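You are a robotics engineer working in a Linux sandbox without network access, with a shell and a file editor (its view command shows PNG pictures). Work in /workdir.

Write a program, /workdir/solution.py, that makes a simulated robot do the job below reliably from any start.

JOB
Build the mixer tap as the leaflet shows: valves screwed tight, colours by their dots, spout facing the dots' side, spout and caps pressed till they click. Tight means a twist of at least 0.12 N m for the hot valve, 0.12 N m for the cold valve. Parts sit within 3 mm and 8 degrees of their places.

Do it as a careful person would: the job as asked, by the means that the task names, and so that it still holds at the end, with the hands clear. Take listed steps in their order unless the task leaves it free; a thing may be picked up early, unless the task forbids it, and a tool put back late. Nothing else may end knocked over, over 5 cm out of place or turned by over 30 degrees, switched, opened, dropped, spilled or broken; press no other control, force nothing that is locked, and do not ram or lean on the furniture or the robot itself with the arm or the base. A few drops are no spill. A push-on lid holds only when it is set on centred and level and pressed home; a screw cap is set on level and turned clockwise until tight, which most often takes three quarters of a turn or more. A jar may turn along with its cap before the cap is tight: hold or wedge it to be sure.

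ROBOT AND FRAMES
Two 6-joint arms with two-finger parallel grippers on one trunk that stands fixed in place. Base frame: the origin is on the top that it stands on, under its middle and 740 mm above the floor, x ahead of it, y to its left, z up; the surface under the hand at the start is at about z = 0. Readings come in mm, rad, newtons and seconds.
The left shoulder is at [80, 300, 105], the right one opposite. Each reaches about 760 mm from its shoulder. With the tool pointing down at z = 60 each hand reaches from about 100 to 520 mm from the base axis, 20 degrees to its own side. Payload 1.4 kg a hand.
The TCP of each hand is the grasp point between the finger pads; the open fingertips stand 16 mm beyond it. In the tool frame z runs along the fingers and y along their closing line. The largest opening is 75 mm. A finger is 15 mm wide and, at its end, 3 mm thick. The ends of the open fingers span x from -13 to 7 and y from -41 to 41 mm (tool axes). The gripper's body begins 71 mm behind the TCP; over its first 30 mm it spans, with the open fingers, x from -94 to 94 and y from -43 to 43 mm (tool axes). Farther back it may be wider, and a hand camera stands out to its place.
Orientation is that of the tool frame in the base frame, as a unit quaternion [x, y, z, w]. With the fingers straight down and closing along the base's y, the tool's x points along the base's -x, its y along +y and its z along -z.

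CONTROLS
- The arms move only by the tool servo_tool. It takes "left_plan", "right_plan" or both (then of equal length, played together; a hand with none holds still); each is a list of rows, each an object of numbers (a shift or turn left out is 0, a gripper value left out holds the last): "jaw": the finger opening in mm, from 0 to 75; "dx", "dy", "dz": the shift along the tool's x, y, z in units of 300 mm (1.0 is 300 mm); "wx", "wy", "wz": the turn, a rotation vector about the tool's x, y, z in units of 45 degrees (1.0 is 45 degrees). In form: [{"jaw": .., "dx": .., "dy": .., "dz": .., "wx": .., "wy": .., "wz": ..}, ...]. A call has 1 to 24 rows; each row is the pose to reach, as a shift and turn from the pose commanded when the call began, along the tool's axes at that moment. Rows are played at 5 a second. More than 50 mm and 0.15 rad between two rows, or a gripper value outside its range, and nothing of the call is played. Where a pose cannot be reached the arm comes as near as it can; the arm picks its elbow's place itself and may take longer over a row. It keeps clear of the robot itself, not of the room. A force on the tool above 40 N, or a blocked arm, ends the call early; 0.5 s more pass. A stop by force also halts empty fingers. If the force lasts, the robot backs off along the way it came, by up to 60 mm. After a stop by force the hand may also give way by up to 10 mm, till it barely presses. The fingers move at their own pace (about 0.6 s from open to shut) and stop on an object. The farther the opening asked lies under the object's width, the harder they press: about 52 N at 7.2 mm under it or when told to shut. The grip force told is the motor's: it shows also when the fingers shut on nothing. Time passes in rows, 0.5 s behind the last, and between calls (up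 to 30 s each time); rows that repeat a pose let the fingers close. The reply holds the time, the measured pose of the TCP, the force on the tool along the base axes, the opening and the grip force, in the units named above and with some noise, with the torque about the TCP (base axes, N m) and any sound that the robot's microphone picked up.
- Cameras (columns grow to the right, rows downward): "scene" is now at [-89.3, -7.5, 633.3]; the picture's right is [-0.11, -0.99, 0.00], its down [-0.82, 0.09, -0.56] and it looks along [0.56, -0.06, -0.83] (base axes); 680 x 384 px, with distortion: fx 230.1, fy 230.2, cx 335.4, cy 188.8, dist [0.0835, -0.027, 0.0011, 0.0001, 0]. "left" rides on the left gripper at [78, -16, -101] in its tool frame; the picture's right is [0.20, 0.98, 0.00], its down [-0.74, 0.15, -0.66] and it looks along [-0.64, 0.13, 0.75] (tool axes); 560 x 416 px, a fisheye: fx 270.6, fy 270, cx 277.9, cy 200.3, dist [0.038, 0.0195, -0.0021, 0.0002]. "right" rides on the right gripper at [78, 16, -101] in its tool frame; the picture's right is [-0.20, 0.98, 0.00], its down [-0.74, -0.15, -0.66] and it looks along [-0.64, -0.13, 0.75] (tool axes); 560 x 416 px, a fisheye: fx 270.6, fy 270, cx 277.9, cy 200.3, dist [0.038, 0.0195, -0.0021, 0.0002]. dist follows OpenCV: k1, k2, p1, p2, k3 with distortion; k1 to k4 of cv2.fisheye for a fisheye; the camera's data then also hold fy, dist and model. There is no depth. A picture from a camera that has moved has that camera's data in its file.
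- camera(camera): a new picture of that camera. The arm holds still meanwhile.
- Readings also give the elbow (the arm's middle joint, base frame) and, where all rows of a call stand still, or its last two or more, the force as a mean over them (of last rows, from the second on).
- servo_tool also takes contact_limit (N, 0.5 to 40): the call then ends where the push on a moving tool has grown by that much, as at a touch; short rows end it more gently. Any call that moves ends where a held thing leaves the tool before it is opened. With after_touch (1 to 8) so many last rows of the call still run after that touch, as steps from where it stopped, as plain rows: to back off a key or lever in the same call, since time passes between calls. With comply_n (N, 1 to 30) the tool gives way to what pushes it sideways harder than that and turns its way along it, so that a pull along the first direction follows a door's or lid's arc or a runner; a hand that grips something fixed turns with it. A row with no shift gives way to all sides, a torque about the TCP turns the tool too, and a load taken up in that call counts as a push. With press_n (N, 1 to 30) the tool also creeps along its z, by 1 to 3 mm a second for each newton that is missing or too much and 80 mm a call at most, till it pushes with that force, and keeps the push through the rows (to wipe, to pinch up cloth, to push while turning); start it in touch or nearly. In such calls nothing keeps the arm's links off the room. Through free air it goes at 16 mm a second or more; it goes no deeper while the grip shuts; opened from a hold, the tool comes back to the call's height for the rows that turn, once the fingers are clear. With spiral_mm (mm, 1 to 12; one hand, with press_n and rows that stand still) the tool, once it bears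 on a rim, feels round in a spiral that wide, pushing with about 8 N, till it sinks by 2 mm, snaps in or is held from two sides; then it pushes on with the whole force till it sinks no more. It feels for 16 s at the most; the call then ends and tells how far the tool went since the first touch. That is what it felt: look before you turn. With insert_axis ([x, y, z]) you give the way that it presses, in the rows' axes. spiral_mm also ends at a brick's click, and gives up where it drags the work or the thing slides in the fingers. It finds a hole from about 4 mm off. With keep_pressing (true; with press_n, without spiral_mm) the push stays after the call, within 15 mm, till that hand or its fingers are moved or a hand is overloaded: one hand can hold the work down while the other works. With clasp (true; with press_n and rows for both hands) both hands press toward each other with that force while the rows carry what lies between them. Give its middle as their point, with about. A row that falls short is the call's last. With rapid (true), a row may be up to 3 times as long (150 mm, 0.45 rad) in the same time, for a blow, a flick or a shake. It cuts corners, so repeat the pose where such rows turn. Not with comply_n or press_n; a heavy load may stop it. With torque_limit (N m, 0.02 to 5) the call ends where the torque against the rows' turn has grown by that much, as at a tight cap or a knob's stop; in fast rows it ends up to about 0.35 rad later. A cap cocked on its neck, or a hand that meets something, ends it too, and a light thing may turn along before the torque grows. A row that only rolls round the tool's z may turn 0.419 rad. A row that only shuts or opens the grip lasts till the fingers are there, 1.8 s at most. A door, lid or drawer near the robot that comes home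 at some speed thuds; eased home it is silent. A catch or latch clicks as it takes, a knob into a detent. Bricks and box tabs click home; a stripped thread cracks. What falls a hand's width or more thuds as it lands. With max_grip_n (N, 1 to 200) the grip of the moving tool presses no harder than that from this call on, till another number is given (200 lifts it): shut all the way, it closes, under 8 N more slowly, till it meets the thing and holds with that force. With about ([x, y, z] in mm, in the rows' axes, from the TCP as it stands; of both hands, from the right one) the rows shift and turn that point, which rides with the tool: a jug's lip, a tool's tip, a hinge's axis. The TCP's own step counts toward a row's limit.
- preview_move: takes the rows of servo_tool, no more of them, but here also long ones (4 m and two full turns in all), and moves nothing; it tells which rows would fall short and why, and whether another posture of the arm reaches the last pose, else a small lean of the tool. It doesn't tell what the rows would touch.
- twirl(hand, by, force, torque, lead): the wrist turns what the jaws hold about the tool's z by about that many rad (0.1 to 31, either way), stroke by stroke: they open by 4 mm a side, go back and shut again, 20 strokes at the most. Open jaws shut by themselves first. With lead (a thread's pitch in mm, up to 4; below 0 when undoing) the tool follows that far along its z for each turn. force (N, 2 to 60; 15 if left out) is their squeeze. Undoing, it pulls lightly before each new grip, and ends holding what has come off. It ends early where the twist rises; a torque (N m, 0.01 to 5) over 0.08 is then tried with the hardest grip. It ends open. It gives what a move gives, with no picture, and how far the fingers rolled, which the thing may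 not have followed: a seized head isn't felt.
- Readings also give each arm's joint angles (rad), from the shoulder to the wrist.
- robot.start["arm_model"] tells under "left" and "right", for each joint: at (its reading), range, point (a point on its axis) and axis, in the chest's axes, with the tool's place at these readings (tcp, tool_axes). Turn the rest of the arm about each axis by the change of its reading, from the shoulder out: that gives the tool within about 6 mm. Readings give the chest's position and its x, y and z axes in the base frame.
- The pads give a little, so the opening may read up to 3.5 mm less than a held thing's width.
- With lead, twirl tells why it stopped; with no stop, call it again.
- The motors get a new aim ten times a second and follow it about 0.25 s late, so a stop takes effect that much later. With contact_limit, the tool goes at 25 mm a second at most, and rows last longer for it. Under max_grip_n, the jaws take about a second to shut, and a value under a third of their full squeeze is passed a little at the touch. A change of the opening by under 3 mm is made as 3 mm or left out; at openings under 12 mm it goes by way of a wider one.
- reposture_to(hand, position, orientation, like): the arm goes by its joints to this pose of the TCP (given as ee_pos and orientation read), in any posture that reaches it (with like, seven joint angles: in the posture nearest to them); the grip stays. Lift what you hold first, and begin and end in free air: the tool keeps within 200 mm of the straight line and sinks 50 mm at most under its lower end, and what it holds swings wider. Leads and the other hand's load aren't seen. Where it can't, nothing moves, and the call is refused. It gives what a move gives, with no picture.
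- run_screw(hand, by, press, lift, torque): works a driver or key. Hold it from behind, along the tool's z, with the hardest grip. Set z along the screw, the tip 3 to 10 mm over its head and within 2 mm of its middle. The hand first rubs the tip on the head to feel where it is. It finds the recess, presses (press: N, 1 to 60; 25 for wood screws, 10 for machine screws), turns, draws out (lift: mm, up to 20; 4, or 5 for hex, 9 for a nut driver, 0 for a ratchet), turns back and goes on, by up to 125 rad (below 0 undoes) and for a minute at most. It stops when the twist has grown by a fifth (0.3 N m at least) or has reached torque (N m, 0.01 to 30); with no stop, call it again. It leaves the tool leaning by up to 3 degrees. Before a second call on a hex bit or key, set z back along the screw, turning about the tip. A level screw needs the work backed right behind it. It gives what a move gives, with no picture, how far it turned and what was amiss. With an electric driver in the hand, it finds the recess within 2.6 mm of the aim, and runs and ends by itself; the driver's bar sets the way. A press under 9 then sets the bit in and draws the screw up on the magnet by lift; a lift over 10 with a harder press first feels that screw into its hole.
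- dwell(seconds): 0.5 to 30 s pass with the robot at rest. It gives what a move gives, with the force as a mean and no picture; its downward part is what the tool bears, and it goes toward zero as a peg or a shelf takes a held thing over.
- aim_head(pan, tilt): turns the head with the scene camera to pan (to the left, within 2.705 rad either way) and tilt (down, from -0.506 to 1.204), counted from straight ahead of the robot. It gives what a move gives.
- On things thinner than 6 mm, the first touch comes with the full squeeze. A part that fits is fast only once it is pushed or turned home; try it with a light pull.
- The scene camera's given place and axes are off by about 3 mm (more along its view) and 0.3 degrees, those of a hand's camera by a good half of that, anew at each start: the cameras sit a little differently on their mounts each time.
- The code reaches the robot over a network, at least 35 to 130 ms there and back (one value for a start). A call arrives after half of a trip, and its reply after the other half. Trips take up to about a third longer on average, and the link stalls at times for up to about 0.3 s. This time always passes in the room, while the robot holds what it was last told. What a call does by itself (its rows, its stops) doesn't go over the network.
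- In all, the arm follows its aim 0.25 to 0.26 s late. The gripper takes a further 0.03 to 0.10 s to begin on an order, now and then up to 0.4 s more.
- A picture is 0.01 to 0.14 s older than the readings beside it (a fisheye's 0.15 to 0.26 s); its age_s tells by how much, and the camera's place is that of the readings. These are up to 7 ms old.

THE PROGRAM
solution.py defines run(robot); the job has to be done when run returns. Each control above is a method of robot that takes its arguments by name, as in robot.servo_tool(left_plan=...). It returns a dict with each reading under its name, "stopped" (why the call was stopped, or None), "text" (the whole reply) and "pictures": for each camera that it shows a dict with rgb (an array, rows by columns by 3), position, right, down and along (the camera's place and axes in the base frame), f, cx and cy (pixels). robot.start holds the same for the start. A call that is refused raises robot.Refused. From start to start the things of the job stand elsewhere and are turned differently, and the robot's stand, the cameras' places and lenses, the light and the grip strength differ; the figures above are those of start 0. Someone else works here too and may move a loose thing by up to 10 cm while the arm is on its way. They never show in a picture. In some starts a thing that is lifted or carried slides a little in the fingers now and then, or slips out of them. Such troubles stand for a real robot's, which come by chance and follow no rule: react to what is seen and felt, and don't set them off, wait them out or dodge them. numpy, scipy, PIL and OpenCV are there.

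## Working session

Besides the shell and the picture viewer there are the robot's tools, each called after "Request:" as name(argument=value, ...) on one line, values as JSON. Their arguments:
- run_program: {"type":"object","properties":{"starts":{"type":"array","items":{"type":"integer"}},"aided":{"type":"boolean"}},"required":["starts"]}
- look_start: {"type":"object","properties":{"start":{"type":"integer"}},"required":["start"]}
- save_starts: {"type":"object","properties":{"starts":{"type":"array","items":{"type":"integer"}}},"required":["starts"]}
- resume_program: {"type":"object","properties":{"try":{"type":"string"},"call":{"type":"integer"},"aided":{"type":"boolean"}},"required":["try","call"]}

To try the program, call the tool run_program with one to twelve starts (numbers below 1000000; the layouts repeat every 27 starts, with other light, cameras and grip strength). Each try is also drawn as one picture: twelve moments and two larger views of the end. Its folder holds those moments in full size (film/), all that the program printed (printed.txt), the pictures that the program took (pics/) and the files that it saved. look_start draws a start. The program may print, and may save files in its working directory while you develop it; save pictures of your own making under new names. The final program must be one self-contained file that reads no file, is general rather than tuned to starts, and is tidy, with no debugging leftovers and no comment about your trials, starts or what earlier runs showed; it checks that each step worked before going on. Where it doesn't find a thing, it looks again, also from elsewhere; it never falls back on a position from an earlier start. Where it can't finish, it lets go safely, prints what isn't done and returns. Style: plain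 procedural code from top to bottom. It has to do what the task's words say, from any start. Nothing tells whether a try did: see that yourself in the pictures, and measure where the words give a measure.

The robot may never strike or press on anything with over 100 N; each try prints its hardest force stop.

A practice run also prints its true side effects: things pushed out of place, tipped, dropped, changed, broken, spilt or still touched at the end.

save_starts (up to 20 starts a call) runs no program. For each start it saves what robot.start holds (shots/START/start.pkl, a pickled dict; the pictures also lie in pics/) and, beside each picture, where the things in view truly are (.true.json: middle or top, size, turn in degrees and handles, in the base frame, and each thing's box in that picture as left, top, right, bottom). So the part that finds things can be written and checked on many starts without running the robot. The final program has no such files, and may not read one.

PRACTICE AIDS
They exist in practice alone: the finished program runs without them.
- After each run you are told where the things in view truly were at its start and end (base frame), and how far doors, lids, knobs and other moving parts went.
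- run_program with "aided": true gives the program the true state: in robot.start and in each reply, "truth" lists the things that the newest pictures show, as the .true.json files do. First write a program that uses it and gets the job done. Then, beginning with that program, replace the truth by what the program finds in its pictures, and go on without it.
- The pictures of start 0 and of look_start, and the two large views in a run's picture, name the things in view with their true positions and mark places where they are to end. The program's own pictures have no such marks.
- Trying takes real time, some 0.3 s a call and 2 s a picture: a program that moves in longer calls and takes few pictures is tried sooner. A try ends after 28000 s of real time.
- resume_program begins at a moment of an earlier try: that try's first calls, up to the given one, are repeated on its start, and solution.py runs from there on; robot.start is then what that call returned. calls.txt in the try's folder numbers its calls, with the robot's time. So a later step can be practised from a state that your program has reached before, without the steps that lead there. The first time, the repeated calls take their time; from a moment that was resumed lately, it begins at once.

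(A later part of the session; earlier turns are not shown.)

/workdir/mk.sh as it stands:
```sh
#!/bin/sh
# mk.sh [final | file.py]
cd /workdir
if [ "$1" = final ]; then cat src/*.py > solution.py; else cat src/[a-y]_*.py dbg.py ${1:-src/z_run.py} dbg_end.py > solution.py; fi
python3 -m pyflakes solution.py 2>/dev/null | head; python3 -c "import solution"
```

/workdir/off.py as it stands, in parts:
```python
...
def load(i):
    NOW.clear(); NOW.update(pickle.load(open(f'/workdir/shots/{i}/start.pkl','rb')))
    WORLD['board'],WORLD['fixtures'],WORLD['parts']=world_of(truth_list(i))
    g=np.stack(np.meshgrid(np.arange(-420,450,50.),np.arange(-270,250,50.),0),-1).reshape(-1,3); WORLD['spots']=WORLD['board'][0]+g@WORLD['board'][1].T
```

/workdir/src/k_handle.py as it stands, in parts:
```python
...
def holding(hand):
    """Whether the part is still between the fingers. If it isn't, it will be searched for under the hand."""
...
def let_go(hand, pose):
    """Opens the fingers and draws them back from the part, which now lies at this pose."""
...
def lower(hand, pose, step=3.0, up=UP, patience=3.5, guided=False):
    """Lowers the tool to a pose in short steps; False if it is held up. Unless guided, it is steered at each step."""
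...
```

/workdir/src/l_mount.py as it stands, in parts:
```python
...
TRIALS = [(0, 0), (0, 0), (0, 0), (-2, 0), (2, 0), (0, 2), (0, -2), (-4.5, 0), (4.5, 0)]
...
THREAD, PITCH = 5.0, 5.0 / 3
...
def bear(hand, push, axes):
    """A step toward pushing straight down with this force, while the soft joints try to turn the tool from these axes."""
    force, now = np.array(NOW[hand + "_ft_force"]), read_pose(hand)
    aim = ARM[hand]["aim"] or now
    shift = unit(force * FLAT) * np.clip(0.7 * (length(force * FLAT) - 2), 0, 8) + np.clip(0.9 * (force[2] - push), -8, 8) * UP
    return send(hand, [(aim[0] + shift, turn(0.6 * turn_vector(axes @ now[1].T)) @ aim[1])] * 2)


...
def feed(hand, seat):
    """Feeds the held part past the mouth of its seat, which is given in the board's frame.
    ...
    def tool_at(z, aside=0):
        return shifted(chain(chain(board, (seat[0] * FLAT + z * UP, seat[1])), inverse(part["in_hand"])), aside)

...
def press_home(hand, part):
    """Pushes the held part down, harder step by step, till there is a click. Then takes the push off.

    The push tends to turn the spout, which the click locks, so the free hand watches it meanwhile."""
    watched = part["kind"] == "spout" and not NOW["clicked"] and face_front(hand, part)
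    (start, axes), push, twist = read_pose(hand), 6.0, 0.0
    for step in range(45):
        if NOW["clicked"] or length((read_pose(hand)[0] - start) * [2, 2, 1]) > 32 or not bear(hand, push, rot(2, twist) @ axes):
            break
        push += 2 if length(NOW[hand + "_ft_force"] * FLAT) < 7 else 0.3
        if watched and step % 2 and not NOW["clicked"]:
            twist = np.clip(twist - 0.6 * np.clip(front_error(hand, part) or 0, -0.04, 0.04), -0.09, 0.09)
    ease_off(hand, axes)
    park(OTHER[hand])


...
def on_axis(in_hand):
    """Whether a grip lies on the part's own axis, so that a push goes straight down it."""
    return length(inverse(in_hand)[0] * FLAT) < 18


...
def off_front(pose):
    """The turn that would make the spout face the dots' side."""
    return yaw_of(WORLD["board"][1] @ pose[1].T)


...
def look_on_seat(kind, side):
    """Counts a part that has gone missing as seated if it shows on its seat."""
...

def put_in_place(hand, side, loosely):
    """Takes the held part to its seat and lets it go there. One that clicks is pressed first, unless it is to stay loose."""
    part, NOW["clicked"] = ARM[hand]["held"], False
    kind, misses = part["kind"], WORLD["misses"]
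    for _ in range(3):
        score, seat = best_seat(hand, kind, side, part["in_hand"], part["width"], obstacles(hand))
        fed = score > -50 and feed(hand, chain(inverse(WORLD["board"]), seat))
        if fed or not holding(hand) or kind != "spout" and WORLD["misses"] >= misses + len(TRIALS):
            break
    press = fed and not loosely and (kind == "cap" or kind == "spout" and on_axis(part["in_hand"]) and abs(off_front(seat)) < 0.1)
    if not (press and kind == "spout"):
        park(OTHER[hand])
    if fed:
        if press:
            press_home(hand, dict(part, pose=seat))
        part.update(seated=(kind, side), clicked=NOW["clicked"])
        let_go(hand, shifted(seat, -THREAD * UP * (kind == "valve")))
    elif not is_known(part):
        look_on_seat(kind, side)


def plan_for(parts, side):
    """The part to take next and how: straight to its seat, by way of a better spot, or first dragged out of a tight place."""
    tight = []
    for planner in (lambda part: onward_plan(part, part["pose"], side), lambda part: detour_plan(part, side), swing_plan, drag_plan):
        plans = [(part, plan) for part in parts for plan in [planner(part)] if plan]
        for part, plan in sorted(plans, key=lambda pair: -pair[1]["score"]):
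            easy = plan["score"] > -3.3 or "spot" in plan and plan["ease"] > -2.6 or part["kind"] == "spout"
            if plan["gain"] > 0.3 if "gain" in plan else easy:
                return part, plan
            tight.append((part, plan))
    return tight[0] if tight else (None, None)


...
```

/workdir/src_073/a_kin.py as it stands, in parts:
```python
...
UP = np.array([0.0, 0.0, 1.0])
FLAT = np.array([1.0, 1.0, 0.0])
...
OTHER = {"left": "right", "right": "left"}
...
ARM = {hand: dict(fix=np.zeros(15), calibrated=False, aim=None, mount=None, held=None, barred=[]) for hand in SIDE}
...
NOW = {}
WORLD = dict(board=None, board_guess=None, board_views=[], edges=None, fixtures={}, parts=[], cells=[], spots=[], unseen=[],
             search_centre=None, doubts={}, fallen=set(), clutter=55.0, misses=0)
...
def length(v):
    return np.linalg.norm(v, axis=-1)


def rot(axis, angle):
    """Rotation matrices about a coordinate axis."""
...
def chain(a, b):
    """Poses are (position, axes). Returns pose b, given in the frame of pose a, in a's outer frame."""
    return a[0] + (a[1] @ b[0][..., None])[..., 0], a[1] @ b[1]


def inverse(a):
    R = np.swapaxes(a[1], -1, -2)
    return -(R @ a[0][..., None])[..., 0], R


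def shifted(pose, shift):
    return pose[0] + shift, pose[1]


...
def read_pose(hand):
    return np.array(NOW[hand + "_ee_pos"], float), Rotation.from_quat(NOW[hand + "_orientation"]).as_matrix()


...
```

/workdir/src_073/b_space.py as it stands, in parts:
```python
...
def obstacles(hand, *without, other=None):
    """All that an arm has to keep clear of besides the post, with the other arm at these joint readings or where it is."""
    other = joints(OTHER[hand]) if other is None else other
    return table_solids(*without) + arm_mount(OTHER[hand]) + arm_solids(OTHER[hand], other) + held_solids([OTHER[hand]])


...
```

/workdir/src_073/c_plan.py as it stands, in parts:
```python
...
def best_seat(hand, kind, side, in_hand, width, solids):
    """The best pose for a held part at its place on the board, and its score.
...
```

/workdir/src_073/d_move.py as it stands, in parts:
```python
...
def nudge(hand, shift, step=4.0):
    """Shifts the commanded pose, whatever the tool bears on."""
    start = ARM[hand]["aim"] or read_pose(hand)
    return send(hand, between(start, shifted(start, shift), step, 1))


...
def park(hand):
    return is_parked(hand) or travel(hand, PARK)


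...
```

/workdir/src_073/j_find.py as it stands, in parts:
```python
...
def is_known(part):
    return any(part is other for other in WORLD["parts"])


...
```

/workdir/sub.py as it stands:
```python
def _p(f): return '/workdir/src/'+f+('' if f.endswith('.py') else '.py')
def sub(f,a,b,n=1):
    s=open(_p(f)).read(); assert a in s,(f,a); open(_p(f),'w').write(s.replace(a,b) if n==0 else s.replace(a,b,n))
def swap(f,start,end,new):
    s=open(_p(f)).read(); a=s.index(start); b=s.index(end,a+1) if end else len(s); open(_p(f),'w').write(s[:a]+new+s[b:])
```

```bash
cd /workdir; cat src/d_move.py; cat st.py; cat summ.py; cat src/z_run.py; cat dbg.py
```

```text
# ------------------------------------------------------------------ moving

PARK = np.array([0.0, -0.2, 0.8, 0.0, np.pi / 2, 0.0])


def call(name, **arguments):
    try:
        reply = getattr(NOW["robot"], name)(**arguments)
    except NOW["robot"].Refused as refusal:
        reply = dict(stopped="refused", text=str(refusal))
    NOW.update(reply)
    NOW["clicked"] = NOW.get("clicked") or "snap" in reply["text"] or "click" in reply["text"]
    return reply


def send(hand, readings, jaw=None, fresh=False, **options):
    """Plays poses given as the motors would read them. True if no row was stopped or fell short.

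    In free air a fresh start from the measured pose takes out the droop; in touch the command is followed on.
    The fingers move only once they are clear of where they began."""
    arm, start = ARM[hand], read_pose(hand)
    if fresh or arm["aim"] is None:
        arm["aim"] = start
    for first in range(0, len(readings), 24):
        rows = []
        for k, pose in enumerate(readings[first:first + 24], first):
            shift, R = chain(inverse(arm["aim"]), pose)
            values = np.r_[shift / 300, turn_vector(R) / (np.pi / 4)]
            rows.append(dict(zip(("dx", "dy", "dz", "wx", "wy", "wz"), values.tolist())))
            if jaw is not None and (length(pose[0] - start[0]) > 70 or k > len(readings) - 4):
                rows[-1]["jaw"] = float(np.clip(jaw, 0, 75))
        reply = call("servo_tool", **{hand + "_plan": rows}, **options)
        if reply["stopped"] or "out of reach" in reply["text"] or "leant on" in reply["text"]:
            arm["aim"] = None
            return False
        arm["aim"] = pose
    return True


def as_read(hand, pose):
    return forward(hand, joints_for(hand, pose)[0])[0]


def between(a, b, step, hold):
    """Poses on the straight way from a to b, with b repeated."""
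    vector = turn_vector(a[1].T @ b[1])
    count = int(max(length(b[0] - a[0]) / step, length(vector) / 0.1)) + 1
    shares = np.r_[np.arange(1, count + 1) / count, np.ones(hold)]
    return [(a[0] + t * (b[0] - a[0]), a[1] @ turn(t * vector)) for t in shares]


def slide(hand, pose, step=12.0, fresh=False):
    """Takes the real tool to a pose in a straight line."""
    start = read_pose(hand) if fresh or ARM[hand]["aim"] is None else ARM[hand]["aim"]
    return send(hand, between(start, as_read(hand, pose), step, 2), fresh=fresh)


def nudge(hand, shift, step=4.0):
    """Shifts the commanded pose, whatever the tool bears on."""
    start = ARM[hand]["aim"] or read_pose(hand)
    return send(hand, between(start, shifted(start, shift), step, 1))


def bear_down(hand, force, shift):
    """Keeps up a downward push while the tool slowly makes this shift."""
    start = ARM[hand]["aim"] or read_pose(hand)
    rows = [shifted(start, share * shift) for share in np.arange(1, 9) / 8]
    return send(hand, rows, press_n=force, insert_axis=(read_pose(hand)[1].T @ -UP).tolist())


def settle(hand, pose, within=0.5):
    """Moves to a near pose in free air, and again while the soft joints leave the tool off it."""
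    for _ in range(3):
        if not slide(hand, pose, fresh=True):
            return False
        if length(tool_pose(hand)[0] - pose[0]) < within:
            break
    return True


def follow(hand, corners, jaw=None):
    readings = []
    for a, b in zip(corners, corners[1:]):
        for count in range(1, 400):
            P, R = forward(hand, a + np.linspace(0, 1, count + 1)[:, None] * (b - a))[0]
            if length(np.diff(P, axis=0)).max() < 32 and length(turn_vector(R[:-1].transpose(0, 2, 1) @ R[1:])).max() < 0.11:
                break
        readings += list(zip(P[1:], R[1:])) + [(P[-1], R[-1])]
    return send(hand, readings + readings[-1:], jaw, fresh=True)


def back_out(hand, load):
    """Shifts a hand that is in a tight place in the direction that gives it the most room."""
    tool, solids = tool_pose(hand), obstacles(hand)
    now = clearance(hand, joints(hand), opening(hand), solids, load, 0.02)[0]
    shifts = np.linspace(6, 48, 8)[:, None, None] * unit(RANDOM.normal(0.5 * UP, 1, (300, 3)))
    q, room = joints_for(hand, (tool[0] + shifts.reshape(-1, 3), np.tile(tool[1], (shifts.size // 3, 1, 1))))
    gaps = clearance(hand, q, opening(hand), solids, load, 0.02).reshape(8, -1, 2)
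    good = (gaps > np.minimum(now - 1.5, 3)).all((0, 2)) & (room.reshape(8, -1) > 0.01).all(0) & (gaps[-1, :, 1] > now[1] + 3)
    if now.min() < 15 and good.any():
        slide(hand, shifted(tool, shifts[-1, np.where(good, gaps[-1].min(1), -99).argmax()]), step=8, fresh=True)


def travel(hand, goal, jaw=None):
    """Takes the arm to these joint readings by a way that is clear of everything. False if it didn't get there."""
    arm = ARM[hand]
    held = arm["held"]
    load = held and load_balls(held["kind"], held["in_hand"])
    margin, slack = (20, 0.02) if arm["calibrated"] else (35, 0.08)
    for share in (1.8, 1, 0.9, 0.5):
        path = plan_path(hand, joints(hand), goal, max(jaw or 0, opening(hand)), obstacles(hand), load, margin * share, slack)
        if not path and share == 1:
            back_out(hand, load)
        if path and follow(hand, path, jaw):
            return True
        if path and "out of reach" not in NOW["text"]:
            return False
        if path:
            gaps = [length((joint_line(a, b) - joints(hand)) * LEVERS).min() for a, b in zip(path, path[1:])]
            follow(hand, [joints(hand), path[np.argmin(gaps)]])
    arm["barred"].append(goal)
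    return False


def reach(hand, pose, jaw=None):
    q, room = joints_for(hand, pose)
    if room <= 0:
        ARM[hand]["barred"].append(q)
    return room > 0 and travel(hand, q, jaw)


def set_jaw(hand, jaw, force=200):
    call("servo_tool", **{hand + "_plan": [{"jaw": float(np.clip(jaw, 0, 75))}] * 3}, max_grip_n=force)
    return opening(hand)


def is_parked(hand):
    return length((joints(hand) - PARK) * LEVERS) < 40


def park(hand):
    return is_parked(hand) or travel(hand, PARK)


def raise_arm(hand):
    """Stands the arm upright over its foot. It keeps within the room it takes up at the start, so this needs no map."""
    start = joints(hand)
    lifted = np.r_[start[0], PARK[1:3], start[3:]]
    follow(hand, [start, lifted, np.r_[start[0], PARK[1:]], PARK])


import re,glob,sys,numpy as np,collections
np.set_printoptions(precision=1,suppress=True,linewidth=200)
num=lambda s:np.array([float(x) for x in re.findall(r'-?\d+\.?\d*',s)])
T=[]
for f in sorted(sum([glob.glob('runs/%s_*/log.txt'%r) for r in sys.argv[1:]],[])):
    L=open(f).read().split('\n'); kind=None; cur=None; obs=[]; n=0
    for l in L:
        m=re.match(r' *(\d+) +(.*)',l)
        if not m: continue
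        c,t=int(m[1]),m[2]
        if re.match(r'mount (valve|cover|handle|cap|spout)',t): kind=t.split()[1]; n=0
        if t.startswith('feed ') and '->' not in t: infeed=True; obs=[]; cur=None
        if t.startswith('observe'):
            o=dict(sd=float(re.search(r'sd (\S+)',t)[1]) if ' sd ' in t else None,foot=num(re.search(r'foot \[(.*?)\]',t)[1]),own='own' in t[:12])
            (cur['after'] if cur and len(cur['F'])==2 else obs).append(o)
        if t.startswith('lower') and obs and (cur is None or len(cur['F'])<2):
            if cur is None: cur=dict(run=f[5:-8],call=c,kind=kind,n=n,before=obs,F=[],ok=[],after=[],fed=False,push=[],click=False); T.append(cur); n+=1
            cur['F'].append(num(re.search(r'F \[(.*?)\]',t)[1])); cur['ok'].append('-> True' in t)
        if t.startswith('nudge_up'): cur=None; obs=[]
        if t.startswith('feed ->'):
            if cur: cur['fed']='True' in t
            obs=[]
        if t.startswith('push at') and cur: cur['push'].append(np.r_[num(re.search(r'at \[(.*?)\]',t)[1]),num(re.search(r'F \[(.*?)\]',t)[1])])
        if 'snap' in t and cur: cur['click']=True
        if t.startswith('put_in_place ->'): cur=None; obs=[]
T=[t for t in T if len(t['F'])==2]
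import pickle; pickle.dump(T,open('/tmp/T.pkl','wb'))
for k in ('valve','cover','handle','cap','spout'):
    A=[t for t in T if t['kind']==k]; first=[t for t in A if t['n']==0]
    print(k,len(first),'first ok %.2f'%np.mean([t['fed'] for t in first]),'trials',len(A))
    for fed in (True,False):
        B=[t for t in A if t['fed']==fed]
        if B: print('   fed',fed,len(B),'F1z',np.percentile([t['F'][0][2] for t in B],[50,75,90,97,100]),'F2z',np.percentile([t['F'][1][2] for t in B],[10,50,75,90,97,100]))
import sys,glob,re
fz=0
for d in sorted(sum([glob.glob('/workdir/runs/'+a+'*') for a in sys.argv[1:]],[]),key=lambda d:(d.split('/')[-1][:3],int(d.split('start')[1]))):
    try: L=open(d+'/log.txt').read().split('\n')
    except Exception: print(d,'no log'); continue
    out=[]; cur=None; head=[]
    for l in L:
        t=l[5:].strip(); n=l[:4].strip()
        if t.startswith('mount ->'): cur.append('' if 'True' in t else 'FAILED'); continue
        if t.startswith('mount '): cur=[n+':'+'-'.join(w[:2] for w in t.split()[1:])]; out.append(cur); continue
        c=cur if cur is not None else head
        if t.startswith('calibrate') and 'False' in t: c.append('NOCAL')
        elif t.startswith('survey') and 'False' in t: c.append('NOSURVEY')
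        elif t.startswith('plan_for'): c.append('NOPLAN' if 'None]' in t.split('->')[1][-8:] else t.split('plan ')[1][0].upper()+('~' if 'spot' in t else ''))
        elif t.startswith('STOP'): c.append('' if 'torque' in t or 'it sank' in t else 'reach@'+n if 'out of reach' in t else 'STOP@%s(%s)'%(n,re.sub(r'.*hand\): ','',t)[:22]))
        elif t.startswith('SOUND'): c.append(t[13:])
        elif t.startswith('PRESS'): c.append('p'+t.split()[1])
        elif t.startswith('look_at'): c.append('o' if 'pic' in t else 'x')
        elif t.startswith('lower') and 'False' in t: c.append('held@'+n if ' 6 [' in t or l.startswith('    ') and 0 else '')
        elif t.startswith('nudge_up'): c.append('miss@'+n)
        elif t.startswith('board None'): c.append('b?')
        elif t.startswith('measure_held') and 'False' in t: c.append('h?')
        elif t.startswith('off_seat'): v=t.split('->')[1].strip(' []').split(','); c.append('z'+v[0][:4]+('/%.0f'%(57.3*float(v[1])) if len(v)>1 and ('handle' in t or 'spout' in t) else ''))
        elif t.startswith('square_up') and '->' not in t: cur=[n+':sq-'+t.split()[1][:2]]; out.append(cur)
        elif t.startswith('square_up'): pass
        elif t.startswith('observe'): c.append(('h?' if ' own ' in t else 'c?') if '-> None' in t else '')
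        elif t.startswith('push'): fz=max(globals().get('fz',0),float(t.split('F [')[1].split(']')[0].split()[2]))
        elif t.startswith('press_home'): c.append('F%d'%fz if '->' in t else ''); fz=0
        elif t.startswith('face_front'): c.append('true'+t.split(' y')[-1][:7].strip("']") if '->' in t else '')
        elif t.startswith('watch'): c.append('w' if '-> True' in t else 'nw')
        elif re.search(r'-> (False|None)',t) and not t.startswith(('set_aside','inspect','drag','put_in_place')): c.append(t.split()[0]+'!'+n)
        elif t.startswith(('drag','press_again','take_again')) and '->' not in t: c.append(t.split()[0]+'@'+n)
        elif 'Error' in l: c.append(l[:100])
        elif t.startswith('cpu'): head.append('calls %s cpu %d'%(n,float(t.split()[1])))
    f=lambda c:re.sub(r'\b([ox])( \1)+\b',lambda m:m[1]+str(len(m[0])//2+1),' '.join(w for w in c if w))
    print(d.split('/')[-1],f(head),'|',' | '.join(f(c) for c in out))
def run(robot):
    NOW.update(robot.start, robot=robot)
    note_mounts(robot.start)
    for hand in SIDE:
        raise_arm(hand)
    left_over, square = list(STEPS), {}
    if survey_station() and survey_parts():
        while left_over and mount(*left_over[0]):
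            kind, side = left_over.pop(0)
            for part in WORLD["parts"] if kind in CLICKING else ():
                if part["seated"] and part["kind"] == "handle" and side in (None, part["seated"][1]):
                    square[part["seated"][1]] = square_up(part)
        for hand in SIDE:
            set_aside(hand)
            park(hand)
    faults = [f"the {side} {kind}" if side else f"the {kind}" for kind, side in left_over]
    faults += [f"squaring the {side} handle" for side in square if not square[side]]
    print("Not done: " + ", ".join(faults) if faults else "The tap is built.")
import pickle,time,traceback,os
np.set_printoptions(precision=1,suppress=True,linewidth=170)
KINDS={'valve cover':'cover','cross handle':'handle','hot valve':'valve','cold valve':'valve','index cap':'cap','spout':'spout'}
SHOTS=[]; TRUTH={'calls':0,'depth':0,'tag':[]}
def log(*a):
    with open('log.txt','a') as f: print('%4d'%TRUTH['calls'],' '*TRUTH['depth'],*a,file=f)
def state():
    return dict(now={k:v for k,v in NOW.items() if k not in('robot','pictures','heard','arm_model')},call=TRUTH['calls'],
        arm={h:dict(ARM[h],held=ARM[h]['held'] and dict(ARM[h]['held']),barred=list(ARM[h]['barred'])) for h in SIDE},world=dict(WORLD,fixtures=dict(WORLD['fixtures']),parts=[dict(p) for p in WORLD['parts']],board_views=[]))
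_photograph=photograph
def photograph(camera):
    p=_photograph(camera); d=dict(NOW['pictures'][camera]); d['jpg']=cv2.imencode('.png',d.pop('rgb'))[1]
    with open('shots.pkl','ab') as f: pickle.dump(dict(state(),camera=camera,data=d,tag='/'.join(TRUTH['tag'])),f)
    return p
_call=call
def call(name,**k):
    TRUTH['calls']+=1; r=_call(name,**k); t=r['text']
    if r['stopped'] or 'out of reach' in t: log('STOP',r['stopped'],[l[:200] for l in t.split('\n') if 'out of reach' in l] or (t[:200] if r['stopped']=='refused' else ''))
    if r['stopped'] and name=='servo_tool': log('  at stop',[(where(h),NOW[h+'_moment']) for h in SIDE if h+'_plan' in k])
    if 'press_n' in k: log('PRESS',('spiral' if 'spiral_mm' in k else k['press_n']),where([h for h in SIDE if h+'_plan' in k][0]),[l[:200] for l in t.split('\n') if not l.startswith(('left','right','chest','head','t:','truth'))])
    for l in t.split('\n'):
        if any(w in l.lower() for w in('sound','click','thud','crack','heard')): log('SOUND',l[:200])
    return r
def brief(v):
        if 'blur' in v: return '[%.2f, %.3f, %.1f]'%(v['high'],v['yaw'],np.degrees(v['blur']))
        if 'share' in v and 'merit' in v: return 'fit %.2f/%d'%(v['share'],v['support'])
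        if 'way' in v: return 'plan %s drag s%.1f g%.1f tool %s lean %d y_z %.2f shift %s'%(v['hand'],v['score'],v['gain'],v['tool'][0],np.degrees(np.arccos(-v['tool'][1][2,2])),v['tool'][1][2,1],v['way'][-1])
        if 'tool' in v: return 'plan %s w%d j%d s%.1f tool %s lean %d%s'%(v['hand'],v['width'],v['jaw'],v['score'],v['tool'][0],np.degrees(np.arccos(-v['tool'][1][2,2])),' spot %s'%v['spot'][0] if 'spot' in v else '')
        if 'kind' in v: return '%s %s %s'%(v['side'] or '',v['kind'],brief(v['pose']))
        return 'pic' if 'camera' in v else 'dict'
    if isinstance(v,tuple) and len(v)==2 and isinstance(v[1],np.ndarray) and v[1].shape==(3,3): return '%s t%.0f'%(v[0],np.degrees(tilt_of(v[1])))
    if isinstance(v,(list,tuple)): return '['+', '.join(brief(x) for x in v[:6])+']'
    return '%.2f'%v if isinstance(v,float) else str(v)
def traced(name,enter=False,extra=None):
    fn=globals()[name]
    def w(*a,**k):
        s=' '.join(brief(x) for x in a)
        if enter: log(name,s)
        TRUTH['depth']+=1; TRUTH['tag'].append(name)
        try: r=fn(*a,**k)
        finally: TRUTH['depth']-=1; TRUTH['tag'].pop()
        log(name if enter else name+' '+s,'->',brief(r),extra(*a) if extra else ''); return r
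    globals()[name]=w
_set_jaw=set_jaw
def set_jaw(hand,jaw,force=200):
    w=_set_jaw(hand,jaw,force)
    if jaw==0 and 'screw_down' not in TRUTH['tag']: log('grip %.1f'%w,where(hand))
    return w
def true_of(kind): return [(t['centre'],t['yaw'],t['tilt']) for t in NOW.get('truth',[]) if KINDS.get(t['name'])==kind]
def held_note(pic):
    h=ARM[pic['camera']]['held']; d=chain(inverse(h['gripped']),h['in_hand']); G=h['gripped'][1]
    return 'shift %s turn %s'%(h['in_hand'][0]+h['in_hand'][1][:,2]*10-h['gripped'][0]-G[:,2]*10,np.degrees(G@turn_vector(d[1])))
def where(hand,*a):
    return 'at %s F %s w %.1f'%(tool_pose(hand)[0],np.array(NOW[hand+'_ft_force']),opening(hand))
for n in('mount','look_on_seat','square_up','take_again','turn_by','back_out','press_again','drag','pick_up','put_down','put_in_place','screw_down','inspect','feed'): traced(n,True)
for n in('survey_station','survey_parts','is_upturned','plan_for','refit','off_seat','stroke_plan','look_at'): traced(n)
traced('calibrate',extra=lambda h:(ARM[h]['calibrated'],np.degrees(ARM[h]['fix'][:6])))
def tnote(h):
    k=ARM[h]['held'] and ARM[h]['held']['kind']; b=WORLD['board']
    return ['%s y%d t%d'%(chain(inverse(b),(np.array(c),np.eye(3)))[0],(y-np.degrees(yaw_of(b[1]))+180)%360-180,t) for c,y,t in true_of(k or 'spout') if length((np.array(c)-tool_pose(h)[0])*FLAT)<70]
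_watch=watch
def watch(h,p,m):
    r=_watch(h,p,m); log('watch ->',r,'eye %s'%chain(inverse(WORLD['board']),true_camera(OTHER[h],joints(OTHER[h])))[0].round()); return r
_observe=observe
def observe(h,camera,board,cov):
    r=_observe(h,camera,board,cov); l=chain(inverse(board),held_pose(h))
    log('observe','own' if h==camera else 'oth','->','None' if r is None else 'sd %.1f'%least_sure(r)[0],TRUTH['b'],'foot',l[0],'t%.1f y%.1f'%(np.degrees(tilt_of(l[1])),np.degrees(yaw_of(l[1]))),*tnote(h)); return r
_measure_held=measure_held
def measure_held(h,pic,*a):
    g=ARM[h]['held']['in_hand']; r=_measure_held(h,pic,*a); n=ARM[h]['held']['in_hand']
    if 'feed' not in TRUTH['tag']: log('measure_held ->',r is not None,'shift',n[0]-g[0],'turn',np.degrees(turn_vector(n[1]@g[1].T)))
    return r
traced('lower',extra=where); traced('press_home',True,extra=where); traced('face_front',True,extra=lambda h,p:tnote(h))
_board_in=board_in
def board_in(pic):
    r=_board_in(pic); TRUTH['b']='b?' if r[0] is WORLD['board'] else 'b%.1f'%least_sure(carried(r[1],61*UP))[0]; return r
_send=send
def send(hand,*a,**k):
    r=_send(hand,*a,**k)
    if TRUTH['tag'][-1:]==['press_home'] and not NOW['clicked']: log('push',where(hand),'turn',np.degrees(turn_vector(read_pose(hand)[1]@ARM[hand]['aim'][1].T)) if ARM[hand]['aim'] else '')
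    return r
_mount=mount
def mount(*a):
    with open('state_%s_%s.pkl'%(a[0],a[1] if len(a)<3 else 'loose'),'wb') as f: pickle.dump((ARM,WORLD,TRUTH['calls']),f)
    log('parts',[brief(p) for p in loose_parts()]); return _mount(*a)
def resume(robot,path,step):
    A,W,c=pickle.load(open('/workdir/runs/%s/state_%s_%s.pkl'%(path,*step),'rb')); NOW.update(robot.start,robot=robot); ARM.update(A); WORLD.update(W); TRUTH['calls']=c
    if 'left_ee_pos' not in NOW: call('dwell',seconds=.5)
    return STEPS[STEPS.index(step):]
def resume_at(robot,path,call_no):
    with open('/workdir/runs/%s/shots.pkl'%path,'rb') as f:
        while True:
            s=pickle.load(f)
            if s['call']>=call_no: break
    assert s['call']==call_no,s['call']
    NOW.update(robot.start,robot=robot); ARM.update(s['arm']); WORLD.update(s['world']); TRUTH['calls']=call_no
    for h in SIDE:
        if ARM[h]['held']: ARM[h]['held']=[p for p in WORLD['parts'] if p['pose'] is None][0]
    if 'left_ee_pos' not in NOW: call('dwell',seconds=.5)
_nudge=nudge
def nudge(hand,shift,*a,**k):
    if TRUTH['tag'][-1:]==['feed']: log('nudge_up')
    return _nudge(hand,shift,*a,**k)
```

```bash
cd /workdir; python3 st.py 069 070 071 072 073 074; grep -n "PAST\b" src/*.py | head -3; grep -n "lower(" src/*.py; ./fl.sh 074_start132 0 0 2>/dev/null | head -3; cat fl.sh
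```

```text
valve 62 first ok 0.58 trials 140
   fed True 57 F1z [0.1 0.6 0.9 1.2 3.9] F2z [ 0.   3.1  7.6 10.1 12.4 12.6]
   fed False 83 F1z [0.  0.8 1.7 3.3 4.3] F2z [ 0.6  4.7  7.2  8.9 10.2 10.9]
cover 53 first ok 0.96 trials 53
   fed True 51 F1z [0.3 0.7 1.1 1.1 1.3] F2z [ 6.  11.  14.6 17.1 19.  21.4]
   fed False 2 F1z [0.3 0.5 0.6 0.7 0.7] F2z [7.  8.2 8.9 9.4 9.6 9.7]
handle 54 first ok 0.85 trials 81
   fed True 50 F1z [0.1 0.6 0.8 0.9 1.2] F2z [ 5.7 11.8 14.2 15.7 16.9 20.1]
   fed False 31 F1z [0.5 0.9 1.2 1.6 1.8] F2z [ 4.   7.8 11.8 15.4 18.5 19. ]
cap 54 first ok 0.96 trials 57
   fed True 53 F1z [0.8 1.2 1.7 2.3 2.7] F2z [ 7.9 12.8 14.8 18.4 20.4 20.9]
   fed False 4 F1z [11.7 15.5 17.6 18.5 18.9] F2z [11.2 20.1 27.2 32.3 34.7 35.7]
spout 25 first ok 0.52 trials 47
   fed True 25 F1z [-0.9 -0.6 -0.3  0.3  1.6] F2z [-1.   0.   0.5  3.6  6.   6.1]
   fed False 22 F1z [-0.7 -0.4  0.2  0.8  1.1] F2z [4.7 7.  7.8 8.1 8.8 9.4]
src/c_plan.py:12:PAST = {"valve": 55.0, "cover": 80.0, "handle": 92.0, "cap": 109.8, "spout": 56.0}
src/l_mount.py:133:        if foot[2] < PAST[kind] and length((foot - seat[0]) * FLAT) < 6:
src/k_handle.py:103:    if lower(hand, tool, 6, -tool[1][:, 2], 8):
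src/k_handle.py:161:        lower(hand, tool, patience=9)
src/k_handle.py:180:def lower(hand, pose, step=3.0, up=UP, patience=3.5, guided=False):
src/k_handle.py:215:    lower(hand, tool)
src/k_handle.py:241:        lower(hand, shifted(tool_pose(hand), -lowest_point(part["kind"], held_pose(hand))[2] * UP))
src/l_mount.py:122:        lower(hand, tool_at(entry - 1, aside), patience=4.5)
src/l_mount.py:123:        sank = lower(hand, tool_at(seat[0][2] + (2 if kind == "spout" else -2)), 3, patience=6, guided=True)
#!/bin/sh
# fl.sh run from to
awk -v a=$2 -v b=$3 '$1>=a && $1<=b' runs/$1/log.txt | grep -v "measure_held pic -> True\|  grip " | sed 's/cross_check pic \[[^]]*\] t[0-9]* ->/cc/; s/  */ /g' | cut -c1-${4:-150}
```

```bash
cd /workdir; grep -H "press_again" runs/06[5-9]*/log.txt runs/07*/log.txt | grep -v -- "->" | cut -c1-140; python3 - <<'E'
import pickle,numpy as np
np.set_printoptions(precision=1,suppress=True,linewidth=200)
T=pickle.load(open('/tmp/T.pkl','rb'))
for t in T:
    if t['kind']=='cap' and t['fed']:
        P=np.array(t['push'])
        print(t['run'],t['click'],len(P),P[:,5].max() if len(P) else '', (P[-1,:3]-P[0,:3]) if len(P) else '') if not t['click'] or len(P)>16 else 0
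E
```

```text
runs/072_start109/log.txt: 679   press_again  spout [258.5 113.4  43. ] t0 1.50
runs/073_start116/log.txt: 693   press_again  spout [ 386.1 -241.9   43. ] t0 1.50
074_start132 False 16 25.1 [ 7.5  0.5 -4.3]grep: runs/06[5-9]*/log.txt: No such file or directory
```

```bash
cd /workdir; cp -r src src_074; cat > ed.py <<'E'
from sub import *
sub('k_handle','''def lower(hand, pose, step=3.0, up=UP, patience=3.5, guided=False):
    """Lowers the tool to a pose in short steps; False if it is held up. Unless guided, it is steered at each step."""
    lag = 0
    while lag < patience:
''','''def lower(hand, pose, step=3.0, up=UP, patience=3.5, guided=False, firm=22):
    """Lowers the tool to a pose in short steps; False if it is held up. Unless guided, it is steered at each step."""
    lag = 0
    while lag < patience and (lag < 1 or NOW[hand + "_ft_force"] @ up < firm):
''')
sub('l_mount','''        lower(hand, tool_at(entry - 1, aside), patience=4.5)
        sank = lower(hand, tool_at(seat[0][2] + (2 if kind == "spout" else -2)), 3, patience=6, guided=True)
''','''        sank = lower(hand, tool_at(entry - 1, aside), patience=4.5, firm=6) or NOW[hand + "_ft_force"][2] < 5
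        sank = sank and lower(hand, tool_at(seat[0][2] + (2 if kind == "spout" else -2)), 3, patience=6, guided=True)
''')
sub('l_mount','''length((foot - seat[0]) * FLAT) < 6:''','''length((foot - seat[0]) * FLAT) < (4 if kind == "cap" else 6):''')
sub('l_mount','''    (start, axes), push, twist = read_pose(hand), 6.0, 0.0
    for step in range(45):
        if NOW["clicked"] or length((read_pose(hand)[0] - start) * [2, 2, 1]) > 32 or not bear(hand, push, rot(2, twist) @ axes):
''','''    (start, axes), push, twist = read_pose(hand), 6.0, 0.0
    leeway = np.array([8, 8, 32] if part["kind"] == "cap" else [16, 16, 32])
    for step in range(45):
        if NOW["clicked"] or length((read_pose(hand)[0] - start) / leeway) > 1 or not bear(hand, push, rot(2, twist) @ axes):
''')
swap('l_mount','def put_in_place','def plan_for','''def put_in_place(hand, side, loosely):
    """Takes the held part to its seat and lets it go there. One that clicks is pressed first, unless it is to stay loose.

    A cap that doesn't click may not be on its stem at all, so it is lifted and fed anew."""
    part, NOW["clicked"] = ARM[hand]["held"], False
    kind, misses = part["kind"], WORLD["misses"]
    for _ in range(3):
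        score, seat = best_seat(hand, kind, side, part["in_hand"], part["width"], obstacles(hand))
        fed = score > -50 and feed(hand, chain(inverse(WORLD["board"]), seat))
        if fed and kind == "cap":
            park(OTHER[hand])
            press_home(hand, part)
            fed = NOW["clicked"]
            if not fed:
                nudge(hand, 15 * UP)
        if fed or not holding(hand) or kind != "spout" and WORLD["misses"] >= misses + len(TRIALS):
            break
    if fed and kind == "spout" and not loosely and on_axis(part["in_hand"]) and abs(off_front(seat)) < 0.1:
        press_home(hand, dict(part, pose=seat))
    park(OTHER[hand])
    if fed:
        part.update(seated=(kind, side), clicked=NOW["clicked"])
        let_go(hand, shifted(seat, -THREAD * UP * (kind == "valve")))
    elif not is_known(part):
        look_on_seat(kind, side)


''')
E
python3 ed.py; ./mk.sh; diff -r src_074 src | head -80
```

```text
diff -r src_074/k_handle.py src/k_handle.py
180c180
< def lower(hand, pose, step=3.0, up=UP, patience=3.5, guided=False):
---
> def lower(hand, pose, step=3.0, up=UP, patience=3.5, guided=False, firm=22):
183c183
<     while lag < patience:
---
>     while lag < patience and (lag < 1 or NOW[hand + "_ft_force"] @ up < firm):
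diff -r src_074/l_mount.py src/l_mount.py
122,123c122,123
<         lower(hand, tool_at(entry - 1, aside), patience=4.5)
<         sank = lower(hand, tool_at(seat[0][2] + (2 if kind == "spout" else -2)), 3, patience=6, guided=True)
---
>         sank = lower(hand, tool_at(entry - 1, aside), patience=4.5, firm=6) or NOW[hand + "_ft_force"][2] < 5
>         sank = sank and lower(hand, tool_at(seat[0][2] + (2 if kind == "spout" else -2)), 3, patience=6, guided=True)
133c133
<         if foot[2] < PAST[kind] and length((foot - seat[0]) * FLAT) < 6:
---
>         if foot[2] < PAST[kind] and length((foot - seat[0]) * FLAT) < (4 if kind == "cap" else 6):
179a180
>     leeway = np.array([8, 8, 32] if part["kind"] == "cap" else [16, 16, 32])
181c182
<         if NOW["clicked"] or length((read_pose(hand)[0] - start) * [2, 2, 1]) > 32 or not bear(hand, push, rot(2, twist) @ axes):
---
>         if NOW["clicked"] or length((read_pose(hand)[0] - start) / leeway) > 1 or not bear(hand, push, rot(2, twist) @ axes):
417c418,420
<     """Takes the held part to its seat and lets it go there. One that clicks is pressed first, unless it is to stay loose."""
---
>     """Takes the held part to its seat and lets it go there. One that clicks is pressed first, unless it is to stay loose.
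> 
>     A cap that doesn't click may not be on its stem at all, so it is lifted and fed anew."""
422a426,431
>         if fed and kind == "cap":
>             park(OTHER[hand])
>             press_home(hand, part)
>             fed = NOW["clicked"]
>             if not fed:
>                 nudge(hand, 15 * UP)
425,427c434,436
<     press = fed and not loosely and (kind == "cap" or kind == "spout" and on_axis(part["in_hand"]) and abs(off_front(seat)) < 0.1)
<     if not (press and kind == "spout"):
<         park(OTHER[hand])
---
>     if fed and kind == "spout" and not loosely and on_axis(part["in_hand"]) and abs(off_front(seat)) < 0.1:
>         press_home(hand, dict(part, pose=seat))
>     park(OTHER[hand])
429,430d437
<         if press:
<             press_home(hand, dict(part, pose=seat))
```

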